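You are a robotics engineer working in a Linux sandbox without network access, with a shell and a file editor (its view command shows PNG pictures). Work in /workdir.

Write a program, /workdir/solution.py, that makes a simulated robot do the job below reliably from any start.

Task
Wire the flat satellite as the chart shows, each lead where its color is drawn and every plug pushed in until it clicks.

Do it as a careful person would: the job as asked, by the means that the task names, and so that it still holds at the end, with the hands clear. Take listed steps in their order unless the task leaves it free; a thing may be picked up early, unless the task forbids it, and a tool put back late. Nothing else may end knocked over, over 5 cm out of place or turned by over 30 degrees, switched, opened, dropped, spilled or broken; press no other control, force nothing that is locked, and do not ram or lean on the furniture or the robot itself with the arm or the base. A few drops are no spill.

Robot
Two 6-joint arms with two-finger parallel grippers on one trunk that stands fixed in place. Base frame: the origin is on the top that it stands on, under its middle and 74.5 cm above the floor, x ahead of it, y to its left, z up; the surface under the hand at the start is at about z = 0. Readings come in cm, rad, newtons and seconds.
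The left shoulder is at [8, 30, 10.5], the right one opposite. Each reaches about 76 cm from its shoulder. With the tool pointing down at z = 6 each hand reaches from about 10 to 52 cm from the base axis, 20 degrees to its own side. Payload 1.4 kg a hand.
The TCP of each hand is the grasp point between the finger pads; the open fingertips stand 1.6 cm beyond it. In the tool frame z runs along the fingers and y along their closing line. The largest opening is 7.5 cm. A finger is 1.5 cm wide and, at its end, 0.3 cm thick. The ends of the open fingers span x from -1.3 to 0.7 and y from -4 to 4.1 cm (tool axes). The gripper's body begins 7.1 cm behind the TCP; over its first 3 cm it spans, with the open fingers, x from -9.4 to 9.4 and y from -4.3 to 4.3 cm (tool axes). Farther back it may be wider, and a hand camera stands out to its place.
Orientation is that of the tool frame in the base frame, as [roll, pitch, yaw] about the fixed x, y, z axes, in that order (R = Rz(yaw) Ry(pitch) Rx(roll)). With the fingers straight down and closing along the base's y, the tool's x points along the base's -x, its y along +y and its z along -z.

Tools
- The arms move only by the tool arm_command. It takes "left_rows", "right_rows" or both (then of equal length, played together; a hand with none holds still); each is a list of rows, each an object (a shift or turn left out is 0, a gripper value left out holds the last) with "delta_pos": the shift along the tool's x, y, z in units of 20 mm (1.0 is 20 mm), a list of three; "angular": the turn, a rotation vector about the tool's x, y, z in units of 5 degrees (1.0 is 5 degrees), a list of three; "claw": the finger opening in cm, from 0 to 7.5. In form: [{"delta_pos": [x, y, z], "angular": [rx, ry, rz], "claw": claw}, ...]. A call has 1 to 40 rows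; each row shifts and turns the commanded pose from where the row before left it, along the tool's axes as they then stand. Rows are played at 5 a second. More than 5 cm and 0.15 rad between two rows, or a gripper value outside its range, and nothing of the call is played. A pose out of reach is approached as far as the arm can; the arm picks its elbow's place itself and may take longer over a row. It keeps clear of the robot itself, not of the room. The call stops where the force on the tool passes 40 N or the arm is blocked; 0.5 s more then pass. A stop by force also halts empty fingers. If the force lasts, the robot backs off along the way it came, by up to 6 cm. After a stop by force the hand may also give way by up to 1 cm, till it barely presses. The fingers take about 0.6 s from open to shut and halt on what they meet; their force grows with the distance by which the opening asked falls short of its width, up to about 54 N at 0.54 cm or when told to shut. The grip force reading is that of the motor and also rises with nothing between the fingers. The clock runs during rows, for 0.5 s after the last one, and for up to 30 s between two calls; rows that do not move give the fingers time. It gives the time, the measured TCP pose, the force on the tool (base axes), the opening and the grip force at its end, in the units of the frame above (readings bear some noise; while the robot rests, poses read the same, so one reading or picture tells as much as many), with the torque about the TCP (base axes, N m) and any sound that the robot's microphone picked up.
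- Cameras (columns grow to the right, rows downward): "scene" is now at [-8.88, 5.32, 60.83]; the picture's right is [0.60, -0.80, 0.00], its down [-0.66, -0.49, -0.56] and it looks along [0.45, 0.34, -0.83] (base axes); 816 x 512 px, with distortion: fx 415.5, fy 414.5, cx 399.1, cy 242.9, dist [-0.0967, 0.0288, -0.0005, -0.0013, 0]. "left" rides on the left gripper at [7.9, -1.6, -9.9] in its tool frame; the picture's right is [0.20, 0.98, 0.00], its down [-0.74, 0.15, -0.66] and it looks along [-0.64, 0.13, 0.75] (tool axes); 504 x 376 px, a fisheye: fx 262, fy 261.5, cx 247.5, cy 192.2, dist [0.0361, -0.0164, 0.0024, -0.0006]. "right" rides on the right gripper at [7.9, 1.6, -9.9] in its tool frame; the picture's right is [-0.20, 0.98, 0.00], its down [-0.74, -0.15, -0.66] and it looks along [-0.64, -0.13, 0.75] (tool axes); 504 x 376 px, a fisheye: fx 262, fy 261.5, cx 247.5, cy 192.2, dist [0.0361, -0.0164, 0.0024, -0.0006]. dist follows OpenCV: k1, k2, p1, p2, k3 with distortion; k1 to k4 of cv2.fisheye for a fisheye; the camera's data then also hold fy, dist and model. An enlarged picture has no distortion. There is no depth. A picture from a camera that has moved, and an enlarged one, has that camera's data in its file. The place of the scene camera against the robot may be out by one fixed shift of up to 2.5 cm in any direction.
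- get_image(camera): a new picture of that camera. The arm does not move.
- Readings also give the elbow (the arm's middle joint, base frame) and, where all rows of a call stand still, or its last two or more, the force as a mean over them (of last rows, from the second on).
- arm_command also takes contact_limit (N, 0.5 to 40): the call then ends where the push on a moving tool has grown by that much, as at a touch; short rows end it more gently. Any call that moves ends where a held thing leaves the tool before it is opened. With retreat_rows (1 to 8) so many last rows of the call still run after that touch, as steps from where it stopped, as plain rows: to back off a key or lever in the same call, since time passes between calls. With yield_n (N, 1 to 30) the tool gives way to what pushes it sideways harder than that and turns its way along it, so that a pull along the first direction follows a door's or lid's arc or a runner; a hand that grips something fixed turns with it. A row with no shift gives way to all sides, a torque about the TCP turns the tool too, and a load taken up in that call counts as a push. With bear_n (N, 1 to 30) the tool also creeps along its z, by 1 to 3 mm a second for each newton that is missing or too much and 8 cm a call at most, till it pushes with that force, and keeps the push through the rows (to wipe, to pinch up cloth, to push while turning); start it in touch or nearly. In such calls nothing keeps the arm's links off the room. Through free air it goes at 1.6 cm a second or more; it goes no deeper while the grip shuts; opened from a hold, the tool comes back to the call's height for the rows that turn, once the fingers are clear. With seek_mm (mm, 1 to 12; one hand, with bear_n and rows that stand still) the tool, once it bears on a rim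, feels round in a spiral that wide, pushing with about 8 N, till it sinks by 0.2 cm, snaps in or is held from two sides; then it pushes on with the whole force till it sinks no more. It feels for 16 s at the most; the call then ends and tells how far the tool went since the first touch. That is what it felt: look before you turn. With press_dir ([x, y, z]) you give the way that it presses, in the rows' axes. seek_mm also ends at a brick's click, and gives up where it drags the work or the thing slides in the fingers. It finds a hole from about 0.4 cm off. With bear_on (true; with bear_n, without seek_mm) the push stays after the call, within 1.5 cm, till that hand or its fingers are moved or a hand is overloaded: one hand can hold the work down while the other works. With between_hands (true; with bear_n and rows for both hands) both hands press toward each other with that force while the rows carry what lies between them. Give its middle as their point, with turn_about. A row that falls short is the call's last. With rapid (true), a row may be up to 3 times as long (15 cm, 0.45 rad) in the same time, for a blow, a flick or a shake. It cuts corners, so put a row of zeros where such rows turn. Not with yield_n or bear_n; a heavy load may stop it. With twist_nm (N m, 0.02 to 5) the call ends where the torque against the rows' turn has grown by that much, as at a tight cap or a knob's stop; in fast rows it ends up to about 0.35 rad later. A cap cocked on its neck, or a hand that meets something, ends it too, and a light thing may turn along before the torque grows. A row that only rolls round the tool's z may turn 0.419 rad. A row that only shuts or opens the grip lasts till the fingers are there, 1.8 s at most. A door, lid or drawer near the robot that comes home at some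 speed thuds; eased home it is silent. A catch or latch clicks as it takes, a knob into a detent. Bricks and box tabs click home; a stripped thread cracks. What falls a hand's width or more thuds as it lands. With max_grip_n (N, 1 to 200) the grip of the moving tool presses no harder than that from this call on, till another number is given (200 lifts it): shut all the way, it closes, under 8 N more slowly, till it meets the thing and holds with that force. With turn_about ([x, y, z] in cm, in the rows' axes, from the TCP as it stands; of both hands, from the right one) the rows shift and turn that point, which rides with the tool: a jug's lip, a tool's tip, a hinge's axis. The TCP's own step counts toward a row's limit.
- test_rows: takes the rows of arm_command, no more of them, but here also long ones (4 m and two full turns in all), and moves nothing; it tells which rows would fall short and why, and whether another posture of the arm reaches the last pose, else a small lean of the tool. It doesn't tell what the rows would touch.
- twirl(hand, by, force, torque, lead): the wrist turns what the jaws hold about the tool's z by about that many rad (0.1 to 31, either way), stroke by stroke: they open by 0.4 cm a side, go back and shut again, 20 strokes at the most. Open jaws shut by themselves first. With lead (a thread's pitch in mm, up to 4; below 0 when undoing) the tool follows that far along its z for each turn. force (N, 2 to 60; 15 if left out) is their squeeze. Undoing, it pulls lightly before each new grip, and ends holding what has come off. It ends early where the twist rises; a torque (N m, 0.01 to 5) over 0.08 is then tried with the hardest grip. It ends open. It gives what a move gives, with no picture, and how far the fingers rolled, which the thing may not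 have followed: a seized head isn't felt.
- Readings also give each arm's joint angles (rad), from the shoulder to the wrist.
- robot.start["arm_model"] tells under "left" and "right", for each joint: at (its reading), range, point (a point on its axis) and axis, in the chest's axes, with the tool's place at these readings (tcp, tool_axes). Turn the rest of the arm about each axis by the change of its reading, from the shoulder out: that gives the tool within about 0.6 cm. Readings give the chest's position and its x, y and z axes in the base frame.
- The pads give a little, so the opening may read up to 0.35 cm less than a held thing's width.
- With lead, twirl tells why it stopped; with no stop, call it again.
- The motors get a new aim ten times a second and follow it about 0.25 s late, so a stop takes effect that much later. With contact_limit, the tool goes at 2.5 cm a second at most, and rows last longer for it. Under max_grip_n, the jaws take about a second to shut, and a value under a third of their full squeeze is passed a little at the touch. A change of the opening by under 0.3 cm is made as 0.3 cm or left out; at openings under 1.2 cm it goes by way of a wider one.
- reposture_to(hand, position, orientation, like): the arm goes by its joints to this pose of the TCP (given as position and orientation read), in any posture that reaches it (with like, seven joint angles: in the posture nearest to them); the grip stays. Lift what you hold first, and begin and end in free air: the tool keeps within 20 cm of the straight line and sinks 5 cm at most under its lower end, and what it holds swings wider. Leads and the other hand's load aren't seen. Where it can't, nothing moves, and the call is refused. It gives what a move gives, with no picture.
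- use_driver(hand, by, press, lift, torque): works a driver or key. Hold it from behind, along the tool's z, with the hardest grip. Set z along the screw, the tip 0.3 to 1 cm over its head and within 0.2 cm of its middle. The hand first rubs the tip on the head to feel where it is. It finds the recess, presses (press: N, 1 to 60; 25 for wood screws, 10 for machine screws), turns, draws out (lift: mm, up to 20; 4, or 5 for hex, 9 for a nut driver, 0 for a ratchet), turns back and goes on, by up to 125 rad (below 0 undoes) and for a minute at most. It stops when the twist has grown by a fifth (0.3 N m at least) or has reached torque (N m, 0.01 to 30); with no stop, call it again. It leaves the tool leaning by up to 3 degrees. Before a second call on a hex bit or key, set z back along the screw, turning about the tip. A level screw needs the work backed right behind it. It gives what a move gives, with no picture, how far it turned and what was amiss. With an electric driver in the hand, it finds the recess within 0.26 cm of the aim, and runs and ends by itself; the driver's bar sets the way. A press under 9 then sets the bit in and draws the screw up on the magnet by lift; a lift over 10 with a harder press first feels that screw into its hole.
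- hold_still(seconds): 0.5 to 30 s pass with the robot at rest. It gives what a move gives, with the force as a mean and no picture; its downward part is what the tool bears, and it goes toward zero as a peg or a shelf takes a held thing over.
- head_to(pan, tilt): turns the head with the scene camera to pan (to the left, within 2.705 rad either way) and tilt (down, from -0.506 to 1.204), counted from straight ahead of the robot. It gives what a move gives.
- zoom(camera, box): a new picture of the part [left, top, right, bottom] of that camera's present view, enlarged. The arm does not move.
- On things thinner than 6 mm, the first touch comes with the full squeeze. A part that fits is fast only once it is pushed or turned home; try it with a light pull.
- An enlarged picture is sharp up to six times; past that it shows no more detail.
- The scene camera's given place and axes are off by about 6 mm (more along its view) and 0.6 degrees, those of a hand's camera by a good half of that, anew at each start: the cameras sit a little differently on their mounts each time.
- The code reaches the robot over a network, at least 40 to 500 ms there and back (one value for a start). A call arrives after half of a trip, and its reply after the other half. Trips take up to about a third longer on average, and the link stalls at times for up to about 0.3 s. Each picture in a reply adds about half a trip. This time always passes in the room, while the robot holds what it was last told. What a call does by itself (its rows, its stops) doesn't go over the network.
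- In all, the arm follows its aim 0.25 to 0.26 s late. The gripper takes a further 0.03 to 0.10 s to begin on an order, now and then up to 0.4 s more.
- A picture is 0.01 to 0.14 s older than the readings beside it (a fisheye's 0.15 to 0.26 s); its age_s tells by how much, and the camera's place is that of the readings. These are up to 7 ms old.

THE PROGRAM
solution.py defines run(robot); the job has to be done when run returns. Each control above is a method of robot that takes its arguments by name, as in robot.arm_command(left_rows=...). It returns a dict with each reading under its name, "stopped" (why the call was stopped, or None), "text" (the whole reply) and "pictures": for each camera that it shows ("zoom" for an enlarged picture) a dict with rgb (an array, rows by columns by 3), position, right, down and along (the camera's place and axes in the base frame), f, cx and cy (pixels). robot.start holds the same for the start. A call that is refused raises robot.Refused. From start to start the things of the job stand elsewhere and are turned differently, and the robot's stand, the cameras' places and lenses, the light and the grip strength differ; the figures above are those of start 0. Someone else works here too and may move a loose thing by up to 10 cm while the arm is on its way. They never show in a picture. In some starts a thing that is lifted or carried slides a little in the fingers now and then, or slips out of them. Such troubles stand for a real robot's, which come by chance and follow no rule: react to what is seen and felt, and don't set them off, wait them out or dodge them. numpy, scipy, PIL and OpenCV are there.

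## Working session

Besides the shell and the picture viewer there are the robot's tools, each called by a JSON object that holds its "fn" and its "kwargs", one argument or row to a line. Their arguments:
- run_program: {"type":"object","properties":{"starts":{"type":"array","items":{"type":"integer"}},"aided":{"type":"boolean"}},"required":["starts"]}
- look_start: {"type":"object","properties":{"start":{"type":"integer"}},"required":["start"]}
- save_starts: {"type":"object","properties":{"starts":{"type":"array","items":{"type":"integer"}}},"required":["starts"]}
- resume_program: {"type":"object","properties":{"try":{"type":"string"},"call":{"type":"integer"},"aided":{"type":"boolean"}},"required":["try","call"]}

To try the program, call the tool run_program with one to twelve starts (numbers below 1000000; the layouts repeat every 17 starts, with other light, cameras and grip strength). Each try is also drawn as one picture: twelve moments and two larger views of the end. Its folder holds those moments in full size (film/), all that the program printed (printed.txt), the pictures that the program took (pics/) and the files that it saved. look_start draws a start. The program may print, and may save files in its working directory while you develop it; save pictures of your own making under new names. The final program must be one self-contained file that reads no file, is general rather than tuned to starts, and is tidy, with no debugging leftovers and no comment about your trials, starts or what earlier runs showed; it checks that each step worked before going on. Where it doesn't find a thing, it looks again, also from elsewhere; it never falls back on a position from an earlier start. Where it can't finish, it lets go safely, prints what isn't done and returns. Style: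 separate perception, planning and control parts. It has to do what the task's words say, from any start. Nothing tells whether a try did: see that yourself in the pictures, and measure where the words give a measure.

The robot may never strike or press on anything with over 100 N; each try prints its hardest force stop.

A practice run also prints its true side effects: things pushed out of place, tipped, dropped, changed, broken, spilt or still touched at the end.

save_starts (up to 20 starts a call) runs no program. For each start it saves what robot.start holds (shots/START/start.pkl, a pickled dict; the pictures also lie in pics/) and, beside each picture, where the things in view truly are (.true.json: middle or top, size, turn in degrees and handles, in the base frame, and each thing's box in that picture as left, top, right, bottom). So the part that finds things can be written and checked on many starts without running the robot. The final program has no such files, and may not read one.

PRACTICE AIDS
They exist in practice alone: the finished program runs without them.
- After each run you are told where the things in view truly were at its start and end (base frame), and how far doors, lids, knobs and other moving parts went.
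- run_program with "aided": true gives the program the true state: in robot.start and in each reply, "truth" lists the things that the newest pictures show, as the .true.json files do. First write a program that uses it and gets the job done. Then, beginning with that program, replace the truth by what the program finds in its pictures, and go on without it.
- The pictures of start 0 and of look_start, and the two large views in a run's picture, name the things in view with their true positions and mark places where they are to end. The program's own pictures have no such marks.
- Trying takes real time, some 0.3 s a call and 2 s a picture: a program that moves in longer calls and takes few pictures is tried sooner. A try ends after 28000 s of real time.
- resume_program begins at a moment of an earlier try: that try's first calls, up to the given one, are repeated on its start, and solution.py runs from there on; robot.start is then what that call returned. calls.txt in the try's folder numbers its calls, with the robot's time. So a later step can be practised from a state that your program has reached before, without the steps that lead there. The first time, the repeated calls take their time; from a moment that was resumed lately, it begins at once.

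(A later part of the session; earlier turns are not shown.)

```bash
cd /workdir && cat src/a_geometry.py src/b_perception.py | tail -c +29001; cat src/c_planning.py
```

```text
    best = (None, -1.0)
    for pose in poses:
        seen = view.within(pose)
        outline = plug_outline(seen.pose.p)
        step = max(1.0, 0.15 * view.f[0] / np.linalg.norm(seen.pose.p)) * outline.seen(seen)[1]
        pixels = seen.project(outline.points + shifts[:, None])
        inside, outside = (sample(likeness, pixels + sign * step)[:, np.arange(len(step)), outline.part] for sign in (-1, 1))
        gain = (inside - 0.7 * outside - 0.3) * np.array([1, 0.5, 0.7])[outline.part]
        score = (gain * view.shows(pixels) * (usable(pixels) if usable else 1)).mean(1)
        ends = sample(likeness, seen.project(np.outer([-3.3, -2.8, -2.0, 2.0, 2.8, 3.3], UP) + shifts[:, None]))
        score += 0.03 * (ends[..., 0] @ [1, 1, 0, -1, -1, -1] + ends[..., 2] @ [0, 0, 2, -1, 0, 0])
        if score.max() > best[1]:
            best = (Pose(pose @ shifts[score.argmax()], pose.R), score.max())
    return best


def find_held_plug(view, color, opening, angles):
    """Pose of the plug between the fingers and the shares of its outline found, for a view in the tool frame."""
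    likeness, usable = plug_likeness(view.rgb, color), finger_test(view, opening)
    shifts = np.array([(x, 0, z) for x in np.arange(-1.2, 1.21, 0.15) for z in np.arange(-1.5, 2.2, 0.15)])
    angles, fits = np.arange(*angles, 0.08), []
    for some in np.array_split(angles, len(angles) // 7 + 1):
        first, _ = best_plug(view, [Pose([-0.3, 0, 0.7], Ry(angle)) for angle in some], shifts, likeness, usable)
        fits.append(fit_outline(view, plug_outline, lambda x: Pose(first.p + x[:3], first.R @ Ry(x[4]) @ Rx(x[3])),
                                np.array([0.6, 0.15, 0.6, 0.04, 0.2]), likeness, (0.2, 0.12, 0.07), usable))
    return max(fits, key=lambda fit: fit[1] @ [3, 1, 1])


def resting_on(board, plug, eye):
    """The plug moved along the line of sight till it touches the lids."""
    ray = unit(plug.p - eye)
    return plug.moved(np.clip(-underside(board.inv() @ plug) / (ray @ board.R[:, 2]), -0.7, 0.7) * ray)


def find_loose_plugs(view, color, room, usable=None):
    """The plugs of a color that lie about, clearest first, each with its score."""
    likeness = plug_likeness(view.rgb, color)
    shifts = np.array([(0, y, z) for y in (-0.2, 0, 0.2) for z in np.arange(-0.9, 0.91, 0.15)])
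    tried, plugs = [room.board @ socket_point(name, BODY_END) for name, seated in room.seated.items() if seated == color], []
    for pixel, half in zip(*thick_spots(likeness[..., 0])):
        ray = view.rays(pixel)
        middle = room.resting_point(view.pose.p, ray)
        if (middle is None or len(tried) > 8 or not 0.38 < half * np.linalg.norm(middle - view.pose.p) / view.f[0] < 1.4
                or any(np.linalg.norm(np.cross(point - view.pose.p, ray)) < 1.3 for point in tried)):
            continue
        tried.append(middle)
        first, score = best_plug(view, [plug_pose(middle, yaw) for yaw in np.arange(0, 2 * np.pi, 0.2)], shifts, likeness, usable)
        if score < 0.12:
            continue
        across = unit(np.cross(ray, UP))
        axes = np.array([across, np.cross(ray, across), ray])
        plug, found = fit_outline(view, plug_outline, lambda x: plug_pose(first.p + x[:3] @ axes, heading(first.R[:, 2]) + x[3], x[4]),
                                  np.array([0.5, 0.5, 0.4, 0.3, 0.08]), likeness, (0.25, 0.15, 0.1), usable)
        sunk = (PLATE_Z if room.plate_distance(plug.p) < BODY_R else 0.0) - 0.25 - underside(plug)
        if found[0] > 0.45 and all(np.linalg.norm(plug.p - other.p) > 1.2 for other, _ in plugs):
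            plugs.append((plug.moved(max(0.0, sunk) * ray / ray[2]), score))
    return sorted(plugs, key=lambda plug: -plug[1])


def find_cable(view, color):
    """Points on the table where the picture shows this lead's color."""
    rows, cols = np.nonzero(color_match(view.rgb, color) > 0.5)
    return view.on_plane(np.c_[cols, rows][::4], 0.3) if len(rows) else np.empty((0, 3))


def refine_plug(view, color, guess, usable):
    """Exact pose of a lying plug in an enlarged picture, and the shares of its outline found."""
    likeness, yaw, ray = plug_likeness(view.rgb, color), heading(guess.R[:, 2]), unit(guess.p - view.pose.p)
    shifts = np.array([(0, y, z) for y in np.arange(-0.45, 0.46, 0.15) for z in np.arange(-0.6, 0.61, 0.2)])
    poses = [plug_pose(guess.p + depth * ray, yaw + turn, rise) for depth in (-0.6, 0.6) for turn in (-0.15, 0, 0.15) for rise in (0.3, 0, -0.3, -0.6)]
    first, _ = best_plug(view, poses, shifts, likeness, usable)
    yaw, rise = heading(first.R[:, 2]), np.arcsin(first.R[2, 2])
    return fit_outline(view, plug_outline, lambda x: plug_pose(first.p + x[:3], yaw + x[3], rise + x[4]),
                       np.array([0.7, 0.7, 0.7, 0.2, 0.3]), likeness, (0.3, 0.2, 0.12, 0.07), usable)


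def look_into_socket(view, socket, color):
    """How far the plug in this socket stands proud of its seat, for a view in the board frame; None if none is there."""
    likeness = plug_likeness(view.rgb, color) * np.float32([1, 0, 1])
    shifts = np.array(list(itertools.product((-0.1, 0, 0.1), (-0.1, 0, 0.1), np.arange(-0.8, 0.11, 0.1))))
    first, score = best_plug(view, [Pose(socket_point(socket, BODY_END), DOWN)], shifts, likeness)
    if score < 0:
        return None
    plug, _ = fit_outline(view, plug_outline, lambda x: Pose(socket_point(socket, first.p[2]) + x, DOWN),
                          np.array([0.03, 0.03, 0.3]), likeness, (0.2, 0.12, 0.08))
    return plug.p[2] - BODY_END


# ---------------------------------------------------------------------------------------- calibration

def fit_arm(kin, sights, board, board_sd):
    """The arm's joint offsets and the board's pose that best explain the sights, which are pairs of joint
    readings and the tool's pose in the board frame as the hand camera saw it."""
    def board_at(x):
        return Pose([board.p[0] + x[6], board.p[1] + x[7], LID_Z], Rz(heading(board.R[:, 0]) + x[8]))

    spread = np.r_[np.full(6, 0.04), board_sd, board_sd, board_sd / 100]

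    def misses(x):
        pairs = [(board_at(x) @ seen, kin.pose(joints + x[:6])) for joints, seen in sights]
        return np.concatenate([np.r_[(a.p - b.p) / 0.15, rvec(a.R @ b.R.T) / 0.008] for a, b in pairs] + [x / spread])

    x = least_squares(misses, np.r_[kin.offsets, 0, 0, 0], x_scale=spread, f_scale=2.0, loss=lambda z: robust_loss(z, 9)).x
    return x[:6], board_at(x)


# ======================================================================================================
# Planning
# ======================================================================================================

OPEN, PICK_OPENING, PLUG_OPENING = 7.5, 2.7, 1.4
PIVOT = np.array([0.0, 0.0, -1.0])  # the point that a lightly held plug turns about, in the plug frame
PINCH = np.array([-0.15, 0.0, 0.8])  # where that point is to lie between the pads, in the tool frame
WORK_LEAN, MOST_LEAN = 0.31, 0.76  # how far the hand should lean, and may lean, when the plug in it is upright
RIGHT_WALL = -37.0
STANDING_GRIP = Pose([0.0, 0.0, 1.3], Ry(WORK_LEAN))  # how a plug that stands in a socket is taken, in the tool frame
LEAD_REACH = 25.0  # how far one plug of a lead may be taken from the other
HANGING_HEIGHT = 30.0  # height of the hand at which a lead held by one plug just touches the table
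# Places on the sides of the boxes, in the board frame, each with the way that the side faces.
TIPPING_WALLS = [(-3.5, 18.2, np.pi / 2), (0.5, 18.2, np.pi / 2), (8.4, 18.2, np.pi / 2), (-5.0, 12.0, np.pi),
                 (-3.5, -17.0, -np.pi / 2), (0.5, -17.0, -np.pi / 2), (8.4, -13.0, -np.pi / 2), (-5.0, -12.0, np.pi), (2.4, -15.3, 0.0)]


def box_distance(points, low, high):
    beyond = np.maximum(np.subtract(low, points), np.subtract(points, high))
    return np.linalg.norm(np.maximum(beyond, 0), axis=-1) + np.minimum(beyond.max(-1), 0)


def rod_distance(points, a, b):
    along = np.subtract(b, a)
    share = np.clip((points - a) @ along / (along @ along), 0, 1)
    return np.linalg.norm(points - a - np.multiply.outer(share, along), axis=-1)


class Room:
    """What stands on the table: the board, the chart and the plugs already in."""

    def __init__(self, board):
        self.board, self.chart_aside, self.seated = board, 0.0, {}

    def without(self, socket):
        other = copy.copy(self)
        other.seated = {name: color for name, color in self.seated.items() if name != socket}
        return other

    def chart_distance(self, points):
        local = chart_pose(self.board, self.chart_aside).inv() @ points
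        return box_distance(local, [0, -CHART_HALF_WIDTH, -20], [CHART_HEIGHT / np.cos(CHART_LEAN), CHART_HALF_WIDTH, 0.5])

    def box_distance(self, points):
        local = self.board.inv() @ points
        return np.min([box_distance(local, [x0, y0, -LID_Z], [x1, y1, 0]) for x0, x1, y0, y1 in BOXES.values()], axis=0)

    def plate_distance(self, points):
        return box_distance(self.board.inv() @ points, [*PLATE[::2], -2 * LID_Z], [*PLATE[1::2], PLATE_Z - LID_Z])

    def side(self, point):
        """1 on the left half of the board and beyond, -1 on the right."""
        return 1 if (self.board.inv() @ point)[1] > 0 else -1

    def stalks(self, height):
        """Foot and top of each seated plug with the first piece of its cable."""
        return [self.board @ [socket_point(name), socket_point(name, height)] for name in self.seated]

    def distance(self, points):
        """From these points to the nearest hard thing."""
        return min(self.chart_distance(points).min(), self.box_distance(points).min(), points[..., 1].min() - RIGHT_WALL,
                   *(rod_distance(points, foot, top).min() - BODY_R for foot, top in self.stalks(3.0)))

    def crowding(self, points):
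        """How much these points get among the cables that rise from the seated plugs."""
        return sum(max(0.0, 1 - rod_distance(points, foot, top).min() / 4.0) for foot, top in self.stalks(9.0))

    def resting_point(self, eye, ray):
        """Where on this line of sight the middle of a lying plug would be; None if no plug can lie there."""
        if ray[2] > -0.2:
            return None
        high, low = (eye + ray * (z + BODY_R - eye[2]) / ray[2] for z in (LID_Z, 0))
        if self.box_distance(high) < BODY_R + 0.01:
            return high
        in_range = -8 < low[0] < 62 and -36 < low[1] < 78
        return low if in_range and self.chart_distance(np.linspace(eye, low, 40)).min() > -1 else None

    def anchor(self, color):
        """Top of this lead's plug that is already in, if one is."""
        return next((self.board @ socket_point(name, 3.6) for name, seated in self.seated.items() if seated == color), None)


def hand_points(kin, opening):
    """Points all over the fingers, the body, the wrist and the camera of a hand, in the tool frame."""
    fingers = [(x, side * (opening / 2 + out), z)
               for z, back, thick in ((1.6, -0.5, 0.3), (0.3, -1.6, 0.55), (-1, -2.7, 0.8), (-2.5, -5, 1.2), (-4, -7.5, 1.6), (-5.3, -9.7, 2))
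               for x in np.linspace(back, 0.6, 2 + int(-back / 1.3)) for side in (-1, 1) for out in (0, thick)]
    body = itertools.product(np.linspace(-9.4, 0.6, 6), np.linspace(-4.3, 4.3, 5), (-7.1, -10.1))
    wrist = itertools.product((-7.9, -0.9), (-3, 3), (-13, -16, -19, -22, -25))
    camera = itertools.product((6.8, 8.7, 10.4), 1.6 * kin.sign + np.array([-1.9, 0, 1.9]), (-9.4, -11, -12.8))
    return np.array([*fingers, *body, *wrist, *camera])


def body_gap(kin, joints):
    """Room between the hand and the robot itself, beyond the berth that the robot keeps."""
    joints = joints - kin.offsets
    balls = np.array([(8.5, 1.8 * kin.sign, -11.8, 3.7), (-0.9, 0, -0.2, 4.4), (-1.6, 0, -6.9, 6.7), (-6.1, 0, -7.3, 6.6),
                      (-4.4, 0, -12, 5.5), (-4.4, 0, -17, 5.0), (-4.7, 0, -23.5, 7.5)])
    middles, (x, y) = kin.pose(joints) @ balls[:, :3], kin.base
    rods = ((*kin.upper_arm(joints), 2.2), ([x, y, 0], [x, y, 11.5], 3.5), ([x + 2, -y, 0], [x - 1, -y, 37], 5.5), ([3, 0, 0], [-23, 0, 60], 1.0))
    blocks = (([x - 1.7, y - 8.5, -5], [x + 1.7, y + 8.5, 4.6]), ([-6.5, -2.7, -5], [1.4, 2.7, 5]))
    distances = [rod_distance(middles, a, b) - radius for a, b, radius in rods] + [box_distance(middles, *block) for block in blocks]
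    return np.min(distances - balls[:, 3])


def hand_gap(kin, room, joints, points):
    """Room around these points of the hand, with the arm at these joints."""
    return min(room.distance(kin.pose(joints) @ points), 2 * body_gap(kin, joints) - 1.4)


def clearance(kin, room, joints, points):
    """The same, but negative where the joints are near their limits."""
    return hand_gap(kin, room, joints, points) if kin.margin(joints) > 0.05 else -1.0


def leaning(yaw, lean, side=0.0):
    """Tool axes for fingers that point down and, by the lean, along the yaw; the camera is on the other side."""
    return Rz(yaw) @ Ry(-lean) @ Rx(side) @ DOWN


def near_joints(kin, pose):
    """Joints that put the tool at this place, leaning outward as little as the arm needs; None if none do."""
    across = np.cross(unit([*(pose.p[:2] - kin.base), 0]), UP)
    for lean in np.arange(0, 1.4, 0.04):
        joints = kin.joints(Pose(pose.p, rotv(lean * across) @ pose.R))
        joints[5] = np.clip(joints[5], *(kin.range[5] + kin.offsets[5] + [0.09, -0.09]))
        if kin.margin(joints) > 0.08:
            return joints
    return None


def plan_route(kin, room, start, goal, opening, anchor=None):
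    """Joints to pass through from the start to the goal: up, across and down, with as much room as needed."""
    points, best = hand_points(kin, opening), (-np.inf, None)
    ends = [hand_gap(kin, room, joints, points) for joints in (start, goal)]

    def rise(joints, height):
        pose = kin.pose(joints)
        steps = [near_joints(kin, pose.moved(lift * UP)) for lift in np.linspace(0, height - pose.p[2], 4)[1:] if lift > 0.2]
        return [joints] + [step for step in steps if step is not None and body_gap(kin, step) > min(0.7, body_gap(kin, joints) - 0.1)]

    def routes():
        heights = (13.0, 16.0, 20.0) if opening == PLUG_OPENING else (15.0, 19.0, 23.0)
        columns = [(rise(start, height), rise(goal, height)[::-1]) for height in heights]
        for up, down in columns:
            for via in ([], [np.r_[up[-1][0], down[0][1:]]], [np.r_[down[0][0], up[-1][1:]]]):
                yield up, via, down
        chance = np.random.default_rng(0)
        for up, down in columns * 25:
            via = (up[-1] + down[0]) / 2 + chance.normal(0, [0.25, 0.2, 0.2, 0.25, 0.1, 0.4])
            if kin.margin(via) > 0.05 and kin.pose(via).p[2] > 10:
                yield up, [via], down

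    for up, via, down in routes():
        legs = [up[-1], *via, down[0]]
        samples = np.concatenate([np.linspace(a, b, 4 + int(8 * np.abs(a - b).max())) for a, b in zip(legs, legs[1:])])
        gap = min(hand_gap(kin, room, joints, points) for joints in samples)
        if anchor is not None:
            spans = [np.linalg.norm(kin.pose(joints).p - anchor) for joints in samples]
            gap = min(gap, max(LEAD_REACH + 6, spans[0] + 2.1, spans[-1] + 2.1) - max(spans))
        if gap > best[0] + 0.2:
            best = (gap, up[1:] + via + down)
        if gap > min(2.0, min(ends) + 1.0):
            break
    return best[1] if best[0] > min(0.1, *ends) - 0.4 else None


def plan_lookout(kin, room, point, height=17.0, back=11.0, turn=0.0):
    """Joints from which the hand camera sees this point; None if there are none."""
    azimuth, out = heading(point[:2] - kin.base), np.linalg.norm(point[:2] - kin.base)
    for radius in sorted(np.arange(15.0, 52.0), key=lambda radius: abs(radius - out + back))[:14]:
        place = np.r_[kin.base + radius * np.array([np.cos(azimuth), np.sin(azimuth)]), height]
        joints = near_joints(kin, Pose(place, leaning(azimuth + turn, 0.1)))
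        if joints is not None and clearance(kin, room, joints, hand_points(kin, OPEN)) > 2.5:
            return joints
    return None


class Grasp:
    """A way to take a lying plug. It is `direct` if the plug can then be tipped upright and plugged in."""

    def __init__(self, plug, forward, lean=0.0, turn=0.0, side=0.0, aside=0.0):
        self.plug, self.style, self.direct = plug, (forward, lean, turn, side, aside), forward and lean < 0.2
        self.cost = 10 * (not self.direct) + 3 * abs(lean + 0.07 * forward) + 4 * abs(turn) + 5 * abs(side) + 2.5 * abs(aside)

    def tool(self):
        forward, lean, turn, side, aside = self.style
        R = leaning(heading(self.plug.R[:, 2]) + np.pi * forward + turn, lean, side)
        pose = Pose(self.plug @ (PIVOT * forward) - R @ (PINCH + [0, aside, 0]), R)
        lowest = min((pose @ finger_corners(PLUG_OPENING, k))[:, 2].min() for k in (-1, 1))
        return pose.moved(max(0.0, underside(self.plug) - lowest) * UP)

    def on_plate(self, room):
        """How much a fingertip would be held up by the plate under the boxes."""
        tips = np.concatenate([finger_corners(opening, k)[[0, 1, 4, 5]] for opening in (PLUG_OPENING, PICK_OPENING) for k in (-1, 1)])
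        return max(0.0, 0.1 - room.plate_distance(self.tool() @ tips).min())

    def hover(self, kin):
        """Joints from which the hand camera has a close look at the plug."""
        return near_joints(kin, self.tool() @ Pose([0, 0, -4.5]))

    def fits(self, kin, room, least):
        """Whether the hand has at least this much room for it."""
        points, joints = hand_points(kin, PICK_OPENING), kin.joints(self.tool())
        margin = min(kin.margin(joints), kin.margin(kin.joints(self.tool() @ Pose([0, 0, -2.4]))))
        if margin < 0.07 + 0.1 * least or hand_gap(kin, room, joints, points) < least:
            return False
        hover = self.hover(kin)
        return hover is not None and clearance(kin, room, hover, points) > least


def plan_grasp(kin, room, plug, failed=()):
    """The best way for this arm to take the plug, unlike those that failed on it; None if there is none."""
    styles = itertools.product((True, False), (-0.6, -0.5, -0.35, -0.2, -0.1, 0, 0.15, 0.3, 0.45, 0.6), (0, -0.17, 0.17, -0.33, 0.33),
                               (0, -0.18, 0.18, -0.35, 0.35), (0, -0.35, 0.35))
    failed = [grasp.tool() for grasp in failed if np.linalg.norm(grasp.plug.p - plug.p) < 2.0]
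    grasps = [Grasp(plug, *style) for style in styles]
    if room.plate_distance(plug.p) < 3.5:
        for grasp in grasps:
            grasp.cost += 8 * grasp.on_plate(room)
    for grasp in sorted(grasps, key=lambda grasp: grasp.cost):
        if grasp.fits(kin, room, 0.15) and all(grasp.tool().apart(pose)[1] > 0.25 for pose in failed):
            return grasp
    return None


def lying_places(worker, room, socket, others, former):
    """Poses in which a plug lies clear of the boxes and of the `others`, which are points on other leads, within its lead's
    reach of the socket and handy for the working arm. The best come first; those like its `former` pose are preferred."""
    choices, points = [], hand_points(worker, PICK_OPENING)
    for x, y in itertools.product(np.arange(-17, 20, 2.5), np.arange(-34, 40, 2.5)):
        spot = room.board @ [x, y, BODY_R - LID_Z]
        inward, trailing = worker.base - spot[:2], (spot - room.board @ socket_point(socket))[:2]
        if room.distance(spot[None]) > 5.5 and np.linalg.norm(trailing) < LEAD_REACH - 1:
            cost = (np.linalg.norm(spot - former.p) / 12 + abs(np.linalg.norm(inward) - 28) / 8 + abs(np.linalg.norm(trailing) - 19) / 4
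                    - 0.4 * np.linalg.norm(others - spot, axis=1).min(initial=5))
            ways = np.array([heading(inward), heading(trailing), heading(former.R[:, 2])])
            choices += [(cost + wrap(yaw - ways) ** 2 @ [0.7, 0.9, 0.1], tuple(spot), yaw) for yaw in np.arange(0, 2 * np.pi, 0.2)]
    for _, spot, yaw in sorted(choices):
        taking = worker.joints(Grasp(plug_pose(spot, yaw), True).tool())
        if abs(taking[5]) < 1.6 and clearance(worker, room, taking, points) > 2.0:
            yield plug_pose(spot, yaw)


def plan_laying(kin, room, held, places):
    """Tool pose in which this arm lays its plug, held in that pose, on the first of the places that it can; None if it cannot."""
    axis = held.R[:, 2]
    forward, points = axis[0] > 0, hand_points(kin, PICK_OPENING)
    level = np.arctan2(-axis[2], axis[0]) if forward else np.arctan2(axis[2], -axis[0])
    for place, tilt in ((place, tilt) for place in places for tilt in (0, 0.2, -0.2, 0.4, -0.4, 0.8, 1.2)):
        R = leaning(heading(place.R[:, 2]) + np.pi * forward, np.clip(level + tilt, -0.6, 0.6))
        pose = Pose(place.p - R @ held.p, R)
        pose = pose.moved((0.2 - min((pose @ points)[:, 2].min(), underside(pose @ held))) * UP)
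        if clearance(kin, room, kin.joints(pose), points) > 1.0 and near_joints(kin, pose.moved(4 * UP)) is not None:
            return pose
    return None


def plan_drawing_out(kin, room, tail, top, places):
    """Joints that lift a lead by one plug to the height `top`, where it hangs free over the place where its tail lay,
    and then trail it out so that its tail comes to lie on the first of the places that it can; also that place."""
    points = hand_points(kin, PLUG_OPENING)

    def above(point, height):
        azimuth, out = heading(point[:2] - kin.base), np.clip(np.linalg.norm(point[:2] - kin.base) - 4, 16, 54)
        return near_joints(kin, Pose([*(kin.base + out * np.array([np.cos(azimuth), np.sin(azimuth)])), height], leaning(azimuth, 0)))

    def free(path):
        return [joints for joints in path if joints is not None and hand_gap(kin, room, joints, points) > 1.0]

    lifting = free([above(tail, height) for height in (22, HANGING_HEIGHT, top)])
    for place in places:
        trailing = [above(place.p - along * place.R[:, 2], height) for along, height in ((0, top), (0, HANGING_HEIGHT), (8, 26), (14, 20))]
        if lifting and len(free(trailing)) == 4:
            return lifting + trailing, place
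    return None, None


def plug_angle(held):
    """Angle from the fingers to the held plug's pin, toward the camera's side."""
    return np.arctan2(held.R[0, 2], held.R[2, 2])


def grip_depth(held):
    """How far the rear of the held plug's body lies between the fingers."""
    rear = held @ [0, 0, -BODY_END + 0.2]
    return min(FINGER[0, 2] - rear[2], FINGER[0, 0] - rear[0])


class Tipping:
    """The plug, held lightly, turns about the grip while its pin rests against the side of a box and the hand arcs over it."""
    LENGTH, DEPTH = 3.15, 1.25  # from the grip to the tip, and from the lid down to the tip

    def __init__(self, board, wall, held):
        self.wall, self.angle = board @ Pose([*wall[:2], 0], Rz(wall[2])), plug_angle(held)
        self.pinch = held @ [0, 0, PIN_END - self.LENGTH]
        self.first_lean = np.clip(self.angle - 1.0, WORK_LEAN, wall[3])

    def tool(self, share, gap=0.0):
        """Tool pose when this share of the turn is made, at a gap from the wall."""
        slant = (self.angle - self.first_lean) * (1 - share)
        out = max(self.LENGTH * np.sin(slant) + PIN_R * np.cos(slant), (self.LENGTH - 1) * np.sin(slant) + BODY_R * np.cos(slant))
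        up = self.LENGTH * np.cos(slant) - self.DEPTH - PIN_R * np.sin(slant)
        R = self.wall.R @ leaning(0, self.first_lean + (WORK_LEAN - self.first_lean) * share)
        return Pose(self.wall @ [out + gap, 0, up] - R @ self.pinch, R)


def plan_tipping(kin, room, held, near, anchor, failed=()):
    """The wall on the same side of the board as the point `near` at which the held plug is best tipped upright, with the way to
    come at it and the most that the hand may lean there; if possible not one that failed. None if there is none."""
    points, choices = hand_points(kin, PLUG_OPENING), []
    walls = [wall for wall in TIPPING_WALLS if wall[1] * room.side(near) > 0]
    for (x, y, facing), skew, lean in itertools.product(walls, (0, -0.25, 0.25), (0.62, 0.46, WORK_LEAN)):
        wall = (x, y, facing + skew, lean)
        tipping = Tipping(room.board, wall, held)
        poses = [tipping.tool(0, 1.0).moved(3 * UP), tipping.tool(0, 1.0), tipping.tool(1)]
        gap = min(clearance(kin, room, kin.joints(pose), points) for pose in poses)
        if gap > -0.2 and (anchor is None or np.linalg.norm(poses[0].p - anchor) < LEAD_REACH + 3):
            awkward = 5 * max(0.0, tipping.angle - tipping.first_lean - 1.0) + 3 * abs(skew) + max(0.0, 0.5 - gap) - 0.01 * lean
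            crowding = sum(room.crowding(pose @ points) for pose in poses[1:])
            choices.append((np.linalg.norm(poses[0].p - near) / 20 + 2 * crowding + awkward + 0.7 * [wall[:2] for wall in failed].count((x, y)), wall))
    return min(choices)[1] if choices else None


def over_socket(board, socket, held, yaw, height):
    """Tool pose that holds the plug upright, its tip at this height over the socket."""
    return board @ Pose(socket_point(socket, height + PIN_END), leaning(yaw, 0)) @ held.inv()


def plan_insertions(kin, room, held, socket):
    """The yaws against the board at which the held plug can be put into the socket, best first."""
    points, choices = hand_points(kin, PICK_OPENING), []
    sight = np.linspace([7.9, 1.6 * kin.sign, -9.9], [0, 0, 3], 10)
    for yaw in np.arange(-np.pi, np.pi, np.pi / 36):
        poses = [over_socket(room.board, socket, held, yaw, height) for height in (2.0, -1.0)]
        joints = [kin.joints(pose) for pose in poses]
        if min(kin.margin(q) for q in joints) > 0.1 and min(clearance(kin, room, q, points) for q in joints) > 0.3:
            pushing = joints[1] + kin.lead_for(joints[1], held.p, -24 * UP)
            cramped = max(0.0, 0.05 - kin.margin(pushing)) / 0.02 + 2 * max(0.0, 1.2 - body_gap(kin, pushing))
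            crowding = 2 * room.crowding(poses[0] @ sight) + room.crowding(poses[1] @ points)
            choices.append((cramped + crowding + 0.5 * joints[1][5] ** 2 + 0.3 * yaw ** 2, yaw))
    return [yaw for _, yaw in sorted(choices)]


def plan_retreat(kin, room, pose):
    """Joints that draw the open fingers off a standing plug and its cable, from this tool pose."""
    back, points = unit([*pose.R[:2, 0], 0]), hand_points(kin, PICK_OPENING)
    for out in (1.0, 0.5, 0.0):
        path = [near_joints(kin, pose.moved(out * far * back + up * UP)) for far, up in ((1, 2.5), (3, 6))]
        if all(joints is not None and hand_gap(kin, room, joints, points) > 0.3 for joints in path):
            break
    return [joints for joints in path if joints is not None]
```

```bash
cd /workdir && cat src/d_control.py; head -c 18000 src/e_job.py
```

```text
# ======================================================================================================
# Control
# ======================================================================================================

FULL_GRIP, LIGHT_GRIP = 200, 4


class Setback(Exception):
    """A step did not work."""


class Link:
    """The robot with its latest readings."""

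    def __init__(self, robot):
        self.robot, self.readings = robot, dict(robot.start)
        self.gains = {'scene': 1.0, 'left': 1.0, 'right': 1.0}

    def call(self, control, **arguments):
        try:
            reply = getattr(self.robot, control)(**arguments)
        except self.robot.Refused as refusal:
            raise Setback(f'{control} was refused: {refusal}') from None
        self.readings.update(reply)
        return reply

    def picture(self, camera):
        return View(self.call('get_image', camera=camera)['pictures'][camera], self.gains[camera])

    def zoom(self, camera, view, point, half_height):
        """Enlarged picture round a point, for a camera that stands as in the view."""
        half = half_height * view.size / view.size[1]
        middle = np.clip(view.project(point), half, view.size - half)
        box = [int(round(edge)) for edge in (*(middle - half), *(middle + half))]
        return View(self.call('zoom', camera=camera, box=box)['pictures']['zoom'], self.gains[camera])


class Head:
    """The scene camera."""

    def __init__(self, link):
        self.link, self.shift = link, np.zeros(3)

    def true(self, view):
        return view.at(view.pose.moved(self.shift))

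    def look_at(self, point):
        sight = point - np.array([-8.0, 3.0, 60.0])
        tilt = np.arctan2(-sight[2], np.linalg.norm(sight[:2]))
        self.link.call('head_to', pan=float(heading(sight)), tilt=float(min(tilt, 1.2)))
        return self.true(self.link.picture('scene'))

    def zoom(self, view, point, half_height):
        return self.true(self.link.zoom('scene', view, point, half_height))


class Arm:
    """One arm with its hand and camera. Poses and joints are the true ones, as far as they are known."""
    CREEP = np.array([0.02, 0.012, 0.02, 0.02, 0.03, 0.035])  # more than each joint's play from friction

    def __init__(self, link, side):
        self.link, self.side = link, side
        self.kin = Kinematics(link.readings['arm_model'][side], np.array(link.readings['chest position']))
        self.aim = self.kin.joints(self.read_pose())
        self.camera = View(link.readings['pictures'][side]).within(self.read_pose())
        self.mount, self.sights, self.heard = np.zeros(3), [], ''

    def reading(self, name):
        return self.link.readings[f'{self.side}_{name}']

    def read_pose(self):
        return Pose(self.reading('position'), Rotation.from_euler('xyz', self.reading('orientation')).as_matrix())

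    def joints(self):
        joints = self.kin.joints(self.read_pose())
        return np.where(np.isnan(joints), np.array(self.reading('joint angles'))[Kinematics.JOINTS], joints) + self.kin.offsets

    def tool(self):
        return self.kin.pose(self.joints())

    def lag(self):
        """How far the command leads the joints."""
        return self.aim + self.kin.offsets - self.joints()

    def holds_plug(self):
        return 1.1 < self.reading('width') < 1.65

    def clicked(self):
        return 'snap' in self.heard or 'click' in self.heard

    def in_tool(self, view):
        return view.within(self.read_pose() @ Pose(self.mount))

    def picture(self):
        """A picture from the hand, in the tool frame."""
        return self.in_tool(self.link.picture(self.side))

    def close_up(self, point=(0, 0, 2.0)):
        """An enlarged picture round a point near the fingertips, in the tool frame."""
        return self.in_tool(self.link.zoom(self.side, self.camera, point, 70))

    def command(self, rows, **options):
        """Plays the rows; gives the number of the row that fell short, if one did."""
        reply = self.link.call('arm_command', **{f'{self.side}_rows': rows}, **options)
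        self.heard += reply.get('heard') or ''
        if reply['stopped']:
            self.aim = self.joints() - self.kin.offsets
            raise Setback(f"the {self.side} arm {reply['stopped']}")
        short = re.search(r'out of reach.*?row (\d+)', reply['text'])
        return short and int(short[1])

    def play(self, stops, opening):
        """Commands the joints through these stops, one row each."""
        poses = [self.kin.pose(joints) for joints in stops]
        changes = [a.inv() @ b for a, b in zip(poses, poses[1:])]
        rows = [{'delta_pos': (change.p / 2).tolist(), 'angular': (np.degrees(rvec(change.R)) / 5).tolist()} for change in changes]
        if opening is not None:
            rows[0]['claw'] = opening
        short = self.command(rows)
        self.aim = stops[-1]
        if short:
            self.aim = np.clip(self.joints() - self.kin.offsets, *np.sort(stops[short - 1:short + 1], axis=0))
            if self.kin.pose(self.aim).apart(poses[-1])[0] > 1.2:
                raise Setback(f'the {self.side} arm fell short')

    def move(self, path, step=3.5, opening=None):
        """Commands the joints through the path, easing in and out, by about `step` cm a row."""
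        if any(joints is None or np.isnan(joints).any() for joints in path):
            raise Setback('a pose is out of reach')
        low, high = self.kin.range.T
        corners = [self.aim, *(np.clip(joints - self.kin.offsets, low + 0.025, high - 0.025) for joints in path)]
        fine = np.concatenate([np.linspace(a, b, 6, endpoint=False) for a, b in zip(corners, corners[1:])] + [corners[-1:]])
        poses = [self.kin.pose(joints) for joints in fine]
        way = np.cumsum([0] + [max(np.divide(a.apart(b), (step, min(0.06 * step, 0.125)))) + 1e-9 for a, b in zip(poses, poses[1:])])
        count = int(np.ceil(way[-1] + 1.0))
        strides = np.minimum(1, 0.5 * np.minimum(np.arange(count) + 1, count - np.arange(count)))
        marks = np.r_[0, np.cumsum(strides) * way[-1] / strides.sum(), way[-1]]
        stops = np.array([np.interp(marks, way, angles) for angles in fine.T]).T
        for first in range(0, len(stops) - 1, 40):
            self.play(stops[first:first + 41], opening)
        note('move', self)

    def settle(self):
        """In free air, where the joints are close to their command: puts right what is believed of that."""
        if np.abs(self.lag()).max() > 0.045:
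            note('resync', np.degrees(self.lag()))
            self.aim = self.joints() - self.kin.offsets

    def follow(self, poses, step):
        """Takes the tool through the poses, leading the joints by as much as they trail now."""
        lead = np.clip(self.lag(), -0.12, 0.12)
        self.move([self.kin.joints(pose) + lead for pose in poses], step)

    def steer(self, pose, tolerance, tries=3, step=1.5):
        """Brings the tool to the pose by its readings."""
        for _ in range(tries):
            self.follow([pose], step)
            if self.tool().apart(pose)[0] < tolerance:
                break

    def creep(self, pose, lead):
        """Comes down on the pose with every joint moving one way, so that friction holds each back by the same
        amount each time; `lead` makes up for that."""
        joints = self.kin.joints(pose)
        above = self.kin.joints(pose.moved(0.8 * UP)) - joints
        ways = np.where([0, 1, 1, 1, 0, 0], np.sign(above), -1)
        self.move([joints + lead + above + ways * self.CREEP, joints + lead], step=0.5)
        return joints - self.joints()

    def press(self, pose, point, lead, force):
        """Commands the pose with the joints leading so that this point of the tool bears straight down with that force."""
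        joints = self.kin.joints(pose)
        self.move([joints + lead + self.kin.lead_for(joints, point, -force * UP)], step=0.25 if abs(force) < 3 else 0.6)

    def grip(self, force):
        self.command([{'claw': 0.0}] * 5, max_grip_n=force)

    def open(self, opening):
        self.command([{'claw': opening}] * 3, max_grip_n=FULL_GRIP)


# ======================================================================================================
# The job
# ======================================================================================================

PARKED = {'left': np.array([-1.5, -0.1, 1.5, 1.35, 1.57, 0.0]), 'right': np.array([0.0, -0.1, 1.4, 1.35, 1.57, 0.0])}


class Job:
    """The left arm does the wiring; the right one only hands over leads that lie beyond its reach."""

    def __init__(self, robot):
        self.link = Link(robot)
        self.head, self.left, self.right = Head(self.link), Arm(self.link, 'left'), Arm(self.link, 'right')
        self.room = self.map = self.wiring = self.first_view = None
        self.loose = {color: [] for color in HUES}
        self.taken = self.held = None  # the plug in the hand: its pose where it lay, and in the tool frame
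        self.failed_grasps, self.failed_walls, self.hand_views = [], [], []

    # -------------------------------------------------------------------------------------- getting ready

    def prepare(self):
        for arm in (self.left, self.right):
            self.find_mount(arm, arm.camera)
        for arm in (self.right, self.left):
            arm.move([arm.joints() - [0, 0.2, 0, 0, 0, 0], PARKED[arm.side]], opening=OPEN)
        self.survey_board()
        self.survey_chart()
        seen = self.room.board.p
        self.calibrate(self.left, [(4, 12), (2, 0), (3, -10)])
        self.head.shift += self.room.board.p - seen
        self.first_view = self.first_view.at(self.first_view.pose.moved(self.room.board.p - seen))
        for color in HUES:
            self.remember(color, find_loose_plugs(self.first_view, color, self.room))

    def find_mount(self, arm, view):
        """Finds the fingers in the hand camera's picture, and so how the camera sits."""
        shift, found = find_fingers(view, arm.reading('width'))
        note('mount', arm.side, shift, found)
        if found > 0.5:
            arm.mount = arm.mount + shift
        return found > 0.5

    def survey_board(self):
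        for point in ([33, 19, 0], [25, 25, 0], [35, 0, 0], [35, 40, 0]):
            view = self.head.look_at(np.array(point))
            rough, match = find_board(view)
            if match > 0.55:
                close = self.head.zoom(view, rough @ [4, 0, 0], 85)
                board, rings = fit_rings(close, rough)
                note('board', match, rings, board and board.p)
                if rings >= 8:
                    self.map = BoardMap(close, board)
                    self.head.shift[2] = LID_Z - board.p[2]
                    self.room = Room(Pose([*board.p[:2], LID_Z], Rz(heading(board.R[:, 0]))))
                    self.link.gains['scene'] = white_gains([close.within(board)])
                    self.first_view = self.head.look_at(np.array(point))
                    return
        raise Setback('the boxes were not found')

    def survey_chart(self):
        for aside, half in ((0, 130), (-10, 170), (10, 170), (0, 250)):
            middle = chart_pose(self.room.board, aside) @ [14, 0, 0]
            chart = read_chart(self.head.zoom(self.head.look_at(middle), middle, half), self.room.board)
            note('chart', chart)
            if chart:
                self.wiring, self.room.chart_aside = chart
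                return
        raise Setback('the chart could not be read')

    def calibrate(self, arm, spots):
        """Looks at the board from above these spots on it, to learn the arm's joint offsets and its camera's color cast."""
        views = []
        for (x, y), turn in zip(spots * 2, (-0.6, 0.0, 0.6, 0.0, 0.4, -0.3)):
            joints = plan_lookout(arm.kin, self.room, self.room.board @ [x, y, 0], height=13.0, back=1.0, turn=turn)
            if joints is not None and len(arm.sights) < 3:
                self.travel(arm, joints, OPEN)
                view = arm.picture()
                board = self.sight_board(arm, view, reach=4.5)
                views += [view.within(board)] if board else []
        if len(arm.sights) < 2:
            raise Setback(f'the {arm.side} hand could not make out the board')
        self.link.gains[arm.side] = white_gains(views)
        note('gains', self.link.gains)

    def sight_board(self, arm, view, reach):
        """The board's pose in the tool frame as the hand sees it now, or None; each sight refines the arm's offsets."""
        board, spots = self.map.locate(view, arm.tool().inv() @ self.room.board, reach)
        note('sight', arm, board, spots)
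        if spots < 16:
            return None
        joints = arm.joints() - arm.kin.offsets
        if spots >= 45 and all(np.abs(joints - other).max() > 0.08 for other, _ in arm.sights):
            arm.sights.append((joints, board.inv()))
            arm.kin.offsets, self.room.board = fit_arm(arm.kin, arm.sights, self.room.board, 1.5 if arm is self.left else 0.01)
            note('offsets', np.degrees(arm.kin.offsets), self.room.board.p)
        return board

    # --------------------------------------------------------------------------------------- getting about

    def travel(self, arm, goal, opening, anchor=None):
        """Takes the hand to these joints, over and round what stands on the table."""
        if goal is None:
            raise Setback('a pose is out of reach')
        carrying = opening == PLUG_OPENING
        if not carrying and arm.tool().p[2] > 4:
            arm.settle()
        route = plan_route(arm.kin, self.room, arm.joints(), goal, opening, anchor)
        if route is None:
            raise Setback('there is no free way')
        arm.move(route, step=2.6 if carrying else 3.8, opening=None if carrying else opening)
        if carrying and not arm.holds_plug():
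            raise Setback('the plug slipped out of the fingers')

    def park(self, arm):
        if np.abs(arm.joints() - PARKED[arm.side]).max() > 0.15:
            self.travel(arm, PARKED[arm.side], OPEN)

    # ---------------------------------------------------------------------------------------- finding plugs

    def remember(self, color, found):
        if found:
            self.loose[color] = [plug for plug, score in found if score > 0.55 * found[0][1]][:2 if self.room.anchor(color) is None else 1]
        return found and self.loose[color]

    def plugs_from_hand(self, arm, color):
        view = arm.picture()
        self.sight_board(arm, view, reach=2.5)
        self.hand_views = [view.at(arm.tool() @ view.pose), *self.hand_views[:1]]
        found = find_loose_plugs(self.hand_views[0], color, self.room, finger_test(view, arm.reading('width')))
        note('hand sees', color, found, arm)
        return found

    def expected_place(self, color):
        """Where a loose plug of this lead is likely to lie."""
        anchor, known = self.room.anchor(color), self.loose[color]
        place = known[0].p if known else self.room.board @ [-8, 28 * np.sign(SOCKETS[self.wiring[color][0]][1]), -3]
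        if anchor is not None:
            place = anchor + (place - anchor) * min(1.0, 20 / np.linalg.norm(place - anchor))
        return np.r_[place[:2], BODY_R]

    def lookouts(self, color):
        """What is seen of this lead's loose plugs from one place after another, starting with the likeliest."""
        arm, place = self.left, self.expected_place(color)

        def from_hand(point):
            joints = plan_lookout(arm.kin, self.room, point)
            if joints is None:
                return []
            self.travel(arm, joints, OPEN)
            return self.plugs_from_hand(arm, color)

        def from_head(point, half):
            self.park(arm)
            found = find_loose_plugs(self.head.zoom(self.head.look_at(point), point, half), color, self.room)
            note('head sees', color, found)
            return found

        if np.linalg.norm(place[:2] - arm.kin.base) < 48:
            yield from_hand(place)
        yield from_head(place, 110)
        for point in ([25, -8, 0], [30, 20, 0], [25, 50, 0]):
            yield from_head(np.array(point, float), 170)
        sweep = [np.r_[arm.kin.base + out * np.array([np.cos(azimuth), np.sin(azimuth)]), 0]
                 for out, azimuths in ((24, (1.2, 0.6, 0.0, -0.6, -1.2)), (46, (1.4, 0.85, -0.85, -1.4))) for azimuth in azimuths]
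        for point in sorted(sweep, key=lambda point: np.linalg.norm(point - place)):
            yield from_hand(point)

    def choose_grasp(self, plugs):
        """The arm and the grasp for the handiest of these plugs; None if none can be taken."""
        for arm in (self.left, self.right):
            grasps = [grasp for grasp in (plan_grasp(arm.kin, self.room, plug, self.failed_grasps) for plug in plugs) if grasp]
            if grasps:
                return arm, min(grasps, key=lambda grasp: grasp.cost)
        return None

    def find(self, color):
        for found in self.lookouts(color):
            choice = found and self.choose_grasp(self.remember(color, found))
            if choice:
                return choice
        self.failed_grasps.clear()
        raise Setback(f'no {color} plug was found where it can be taken')

    # ---------------------------------------------------------------------------------------------- picking

    def close_in(self, arm, grasp, color):
        """Hovers over the plug till the hand camera has it plainly in the place where it was expected."""
        for looks in range(5):
            self.travel_near(arm, grasp.hover(arm.kin))
            plugs = self.remember(color, self.plugs_from_hand(arm, color))
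            if not plugs:
                break
            plug, before = min(plugs, key=lambda plug: np.linalg.norm(plug.p - grasp.plug.p)), grasp
            grasp = Grasp(plug, *before.style)
            if not grasp.fits(arm.kin, self.room, -0.3) or not (grasp.direct or looks):
                grasp = plan_grasp(arm.kin, self.room, plug, self.failed_grasps[:-1])
            if grasp is None:
                break
            distance, angle = grasp.tool().apart(before.tool())
            if distance < 1.8 and angle < 0.35:
                return grasp
        raise Setback(f'the {color} plug is not where it was seen')

    def travel_near(self, arm, goal):
        distance, angle = arm.tool().apart(arm.kin.pose(goal))
        if distance < 4 and angle < 0.6:
            arm.move([goal], opening=OPEN)
        else:
            self.travel(arm, goal, OPEN)

    def pick(self, arm, grasp, color):
        """Takes the plug and lifts it."""
        arm.move([arm.kin.joints(grasp.tool() @ Pose([0, 0, -2.4]))], opening=PICK_OPENING)
        tool = arm.tool()
        view = arm.close_up(tool.inv() @ grasp.plug.p)
        plug, found = refine_plug(view.at(tool @ view.pose), color, grasp.plug, finger_test(view, arm.reading('width')))
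        note('refine', color, plug, grasp.plug, found)
        if found[0] < 0.5:
            raise Setback(f'the {color} plug is not under the fingers')
        pose = Grasp(plug, *grasp.style).tool()
        arm.steer(pose @ Pose([0, 0, -1.5]), 0.25)
        arm.steer(pose.moved(-0.5 * UP), 0.9, tries=2, step=0.8)
        self.held = arm.tool().inv() @ plug
        note('down', arm, pose, self.held)
        if arm.tool().p[2] > pose.p[2] + 1.5:
            raise Setback('the fingers did not get down to the plug')
        if arm.reading('force')[2] > 10:
            arm.press(arm.tool(), FINGER[0], np.zeros(6), 4.0)
        self.taken = plug
        arm.grip(FULL_GRIP)
        if arm.holds_plug():
            arm.move([grasp.hover(arm.kin)], step=1.5)
        if not arm.holds_plug():
            self.taken = None
            raise Setback('the fingers missed the plug')

    def other_loose_leads(self, color):
        return [other for other in self.wiring if other != color and self.room.anchor(other) is None]

    def lying_places(self, color, socket):
        """Good places for a loose plug of this lead, given the socket that its other plug is in or goes to."""
        others = [find_cable(view, other) for view in (self.first_view, *self.hand_views) for other in self.other_loose_leads(color)]
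        return lying_places(self.left.kin, self.room, socket, np.concatenate([np.empty((0, 3)), *others]), self.taken)

    def lay_down(self, arm, color):
        """Lays the held plug where the left arm can take it well."""
        socket = next((socket for socket in self.wiring[color] if socket in self.room.seated), None) or self.next_socket(color)
        pose = plan_laying(arm.kin, self.room, self.held, self.lying_places(color, socket))
        if pose is None:
            raise Setback('there is no place to lay the plug')
        note('lay', pose.p, np.degrees(heading((pose @ self.held).R[:, 2])))
        above = near_joints(arm.kin, pose.moved(4 * UP))
        self.travel(arm, above, PLUG_OPENING, self.room.anchor(color))
        arm.steer(pose, 0.4, tries=2)
        arm.open(PICK_OPENING)
        arm.move([above])
        self.loose[color] = [pose @ self.held]

    def draw_out(self, color, socket, tail, top):
        """Lifts the lead by the held plug till it hangs free of all others, and lays its tail within reach of the socket."""
        path, place = plan_drawing_out(self.left.kin, self.room, tail, top, self.lying_places(color, socket))
        if path is not None:
            note('draw out', tail, place.p, np.degrees(heading(place.R[:, 2])))
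            self.travel(self.left, path[0], PLUG_OPENING)
            self.left.move(path[1:-3], step=2.2)
            self.left.move(path[-3:], step=2.0)
            note('look', self, color)
            self.loose[color] = [place]

    # ------------------------------------------------------------------------------------------ plugging in

    def see_held(self, color, angles, least=0.45):
        """Measures the held plug's pose in the tool frame; tells whether enough of its outline was found for that."""
        if not self.left.holds_plug():
            raise Setback('the plug slipped out of the fingers')
        held, found = find_held_plug(self.left.close_up(), color, self.left.reading('width'), angles)
        note('held', color, held, found, self.left)
        if found[0] > least:
            self.held = held
        return found[0] > least

    def tip_once(self, tipping, deeper):
        arm = self.left
        arm.move([arm.kin.joints(tipping.tool(0, 1.0).moved(2 * UP))])
        arm.steer(tipping.tool(0, 0.7), 0.35, tries=2)
        arm.grip(LIGHT_GRIP)
        for shares in ((0, 0.15, 0.3), (0.45, 0.6), (0.8, 1.0), (1.0,), (1.0,)):
            arm.follow([tipping.tool(share, -deeper) for share in shares], step=0.7)
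            note('tip', arm, tipping.tool(shares[-1], -deeper))
            if (arm.tool().p - tipping.tool(1, -deeper).p) @ tipping.wall.R[:, 0] < 0.15 and shares[-1] == 1:
                break
        arm.grip(FULL_GRIP)
        arm.move([arm.kin.joints(tipping.tool(1, 0.8)), near_joints(arm.kin, tipping.tool(1, 1.2).moved(3.5 * UP))], step=1.5)

    def tip_upright(self, color, socket):
        """Turns the plug in the fingers till it points nearly as they do."""
        arm, anchor = self.left, self.room.anchor(color)
        wall = plan_tipping(arm.kin, self.room, self.held, self.taken.p, anchor, self.failed_walls)
        if wall is None:
            raise Setback('no box is free to tip the plug against')
        note('wall', wall)
        self.failed_walls.append(wall)
        self.travel(arm, near_joints(arm.kin, Tipping(self.room.board, wall, self.held).tool(0, 1.2).moved(3.5 * UP)), PLUG_OPENING, anchor)
        seen, daring = self.see_held(color, (0.3, 2.1)), 0.05 * min(len(self.failed_walls), 5)
        for deeper in (0.1, 0.4, 0.7):
            if not seen or grip_depth(self.held) + daring < (0.17 if deeper < 0.2 else 0.4):
                break
            tipping = Tipping(self.room.board, wall, self.held)
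            self.tip_once(tipping, deeper)
            seen = self.see_held(color, (-0.5, tipping.angle + 0.3))
            enough = WORK_LEAN + (0.25 if plug_angle(self.held) < tipping.angle - 0.08 else 0.35)
            if plug_angle(self.held) < enough and plan_insertions(arm.kin, self.room, self.held, socket):
                break
        if not seen:
            raise Setback('the plug is not plain to see in the fingers')
        if plug_angle(self.held) > MOST_LEAN:
            raise Setback('the plug does not turn upright in this grip')
        self.failed_walls.pop()

    def sight_socket(self):
        """The board's pose as the arm has it here."""
        board = self.sight_board(self.left, self.left.picture(), reach=1.5)
        if board is None:
            raise Setback('the lids are not plain to see')
        return self.left.tool() @ board

    def check_held(self, color, least):
        return self.see_held(color, plug_angle(self.held) + np.array([-0.4, 0.6]), least)

    def feel_held(self, color):
        """Looks at the plug after a push. Tells how deep its tip is in the socket; if it rests on the lid instead,
        that tells its distance better than the picture alone."""
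        board = self.left.tool().inv() @ self.sight_socket()
        if not self.check_held(color, 0.45):
            return 0.0
        sunk = -underside(board.inv() @ self.held)
        if sunk < 0.3:
            self.held = resting_on(board, self.held, self.left.camera.pose.p - self.left.mount)
        note('felt', self.held.p, sunk)
        return sunk * (sunk >= 0.3)

    def aim_at(self, pose, tip, lead):
        """Brings the tool to the pose with this point of it just in place, by the arm's readings; gives the lead that this took."""
        arm = self.left
        for gain in (1.0, 0.7, 0.6, 0.5, 0.5):
            lead = lead + gain * arm.creep(pose, lead)
            miss = arm.tool() @ tip - pose @ tip
            note('aim', miss)
            if np.linalg.norm(miss[:2]) < 0.08 and abs(miss[2]) < 0.3:
                break
        return lead

    def pus
```

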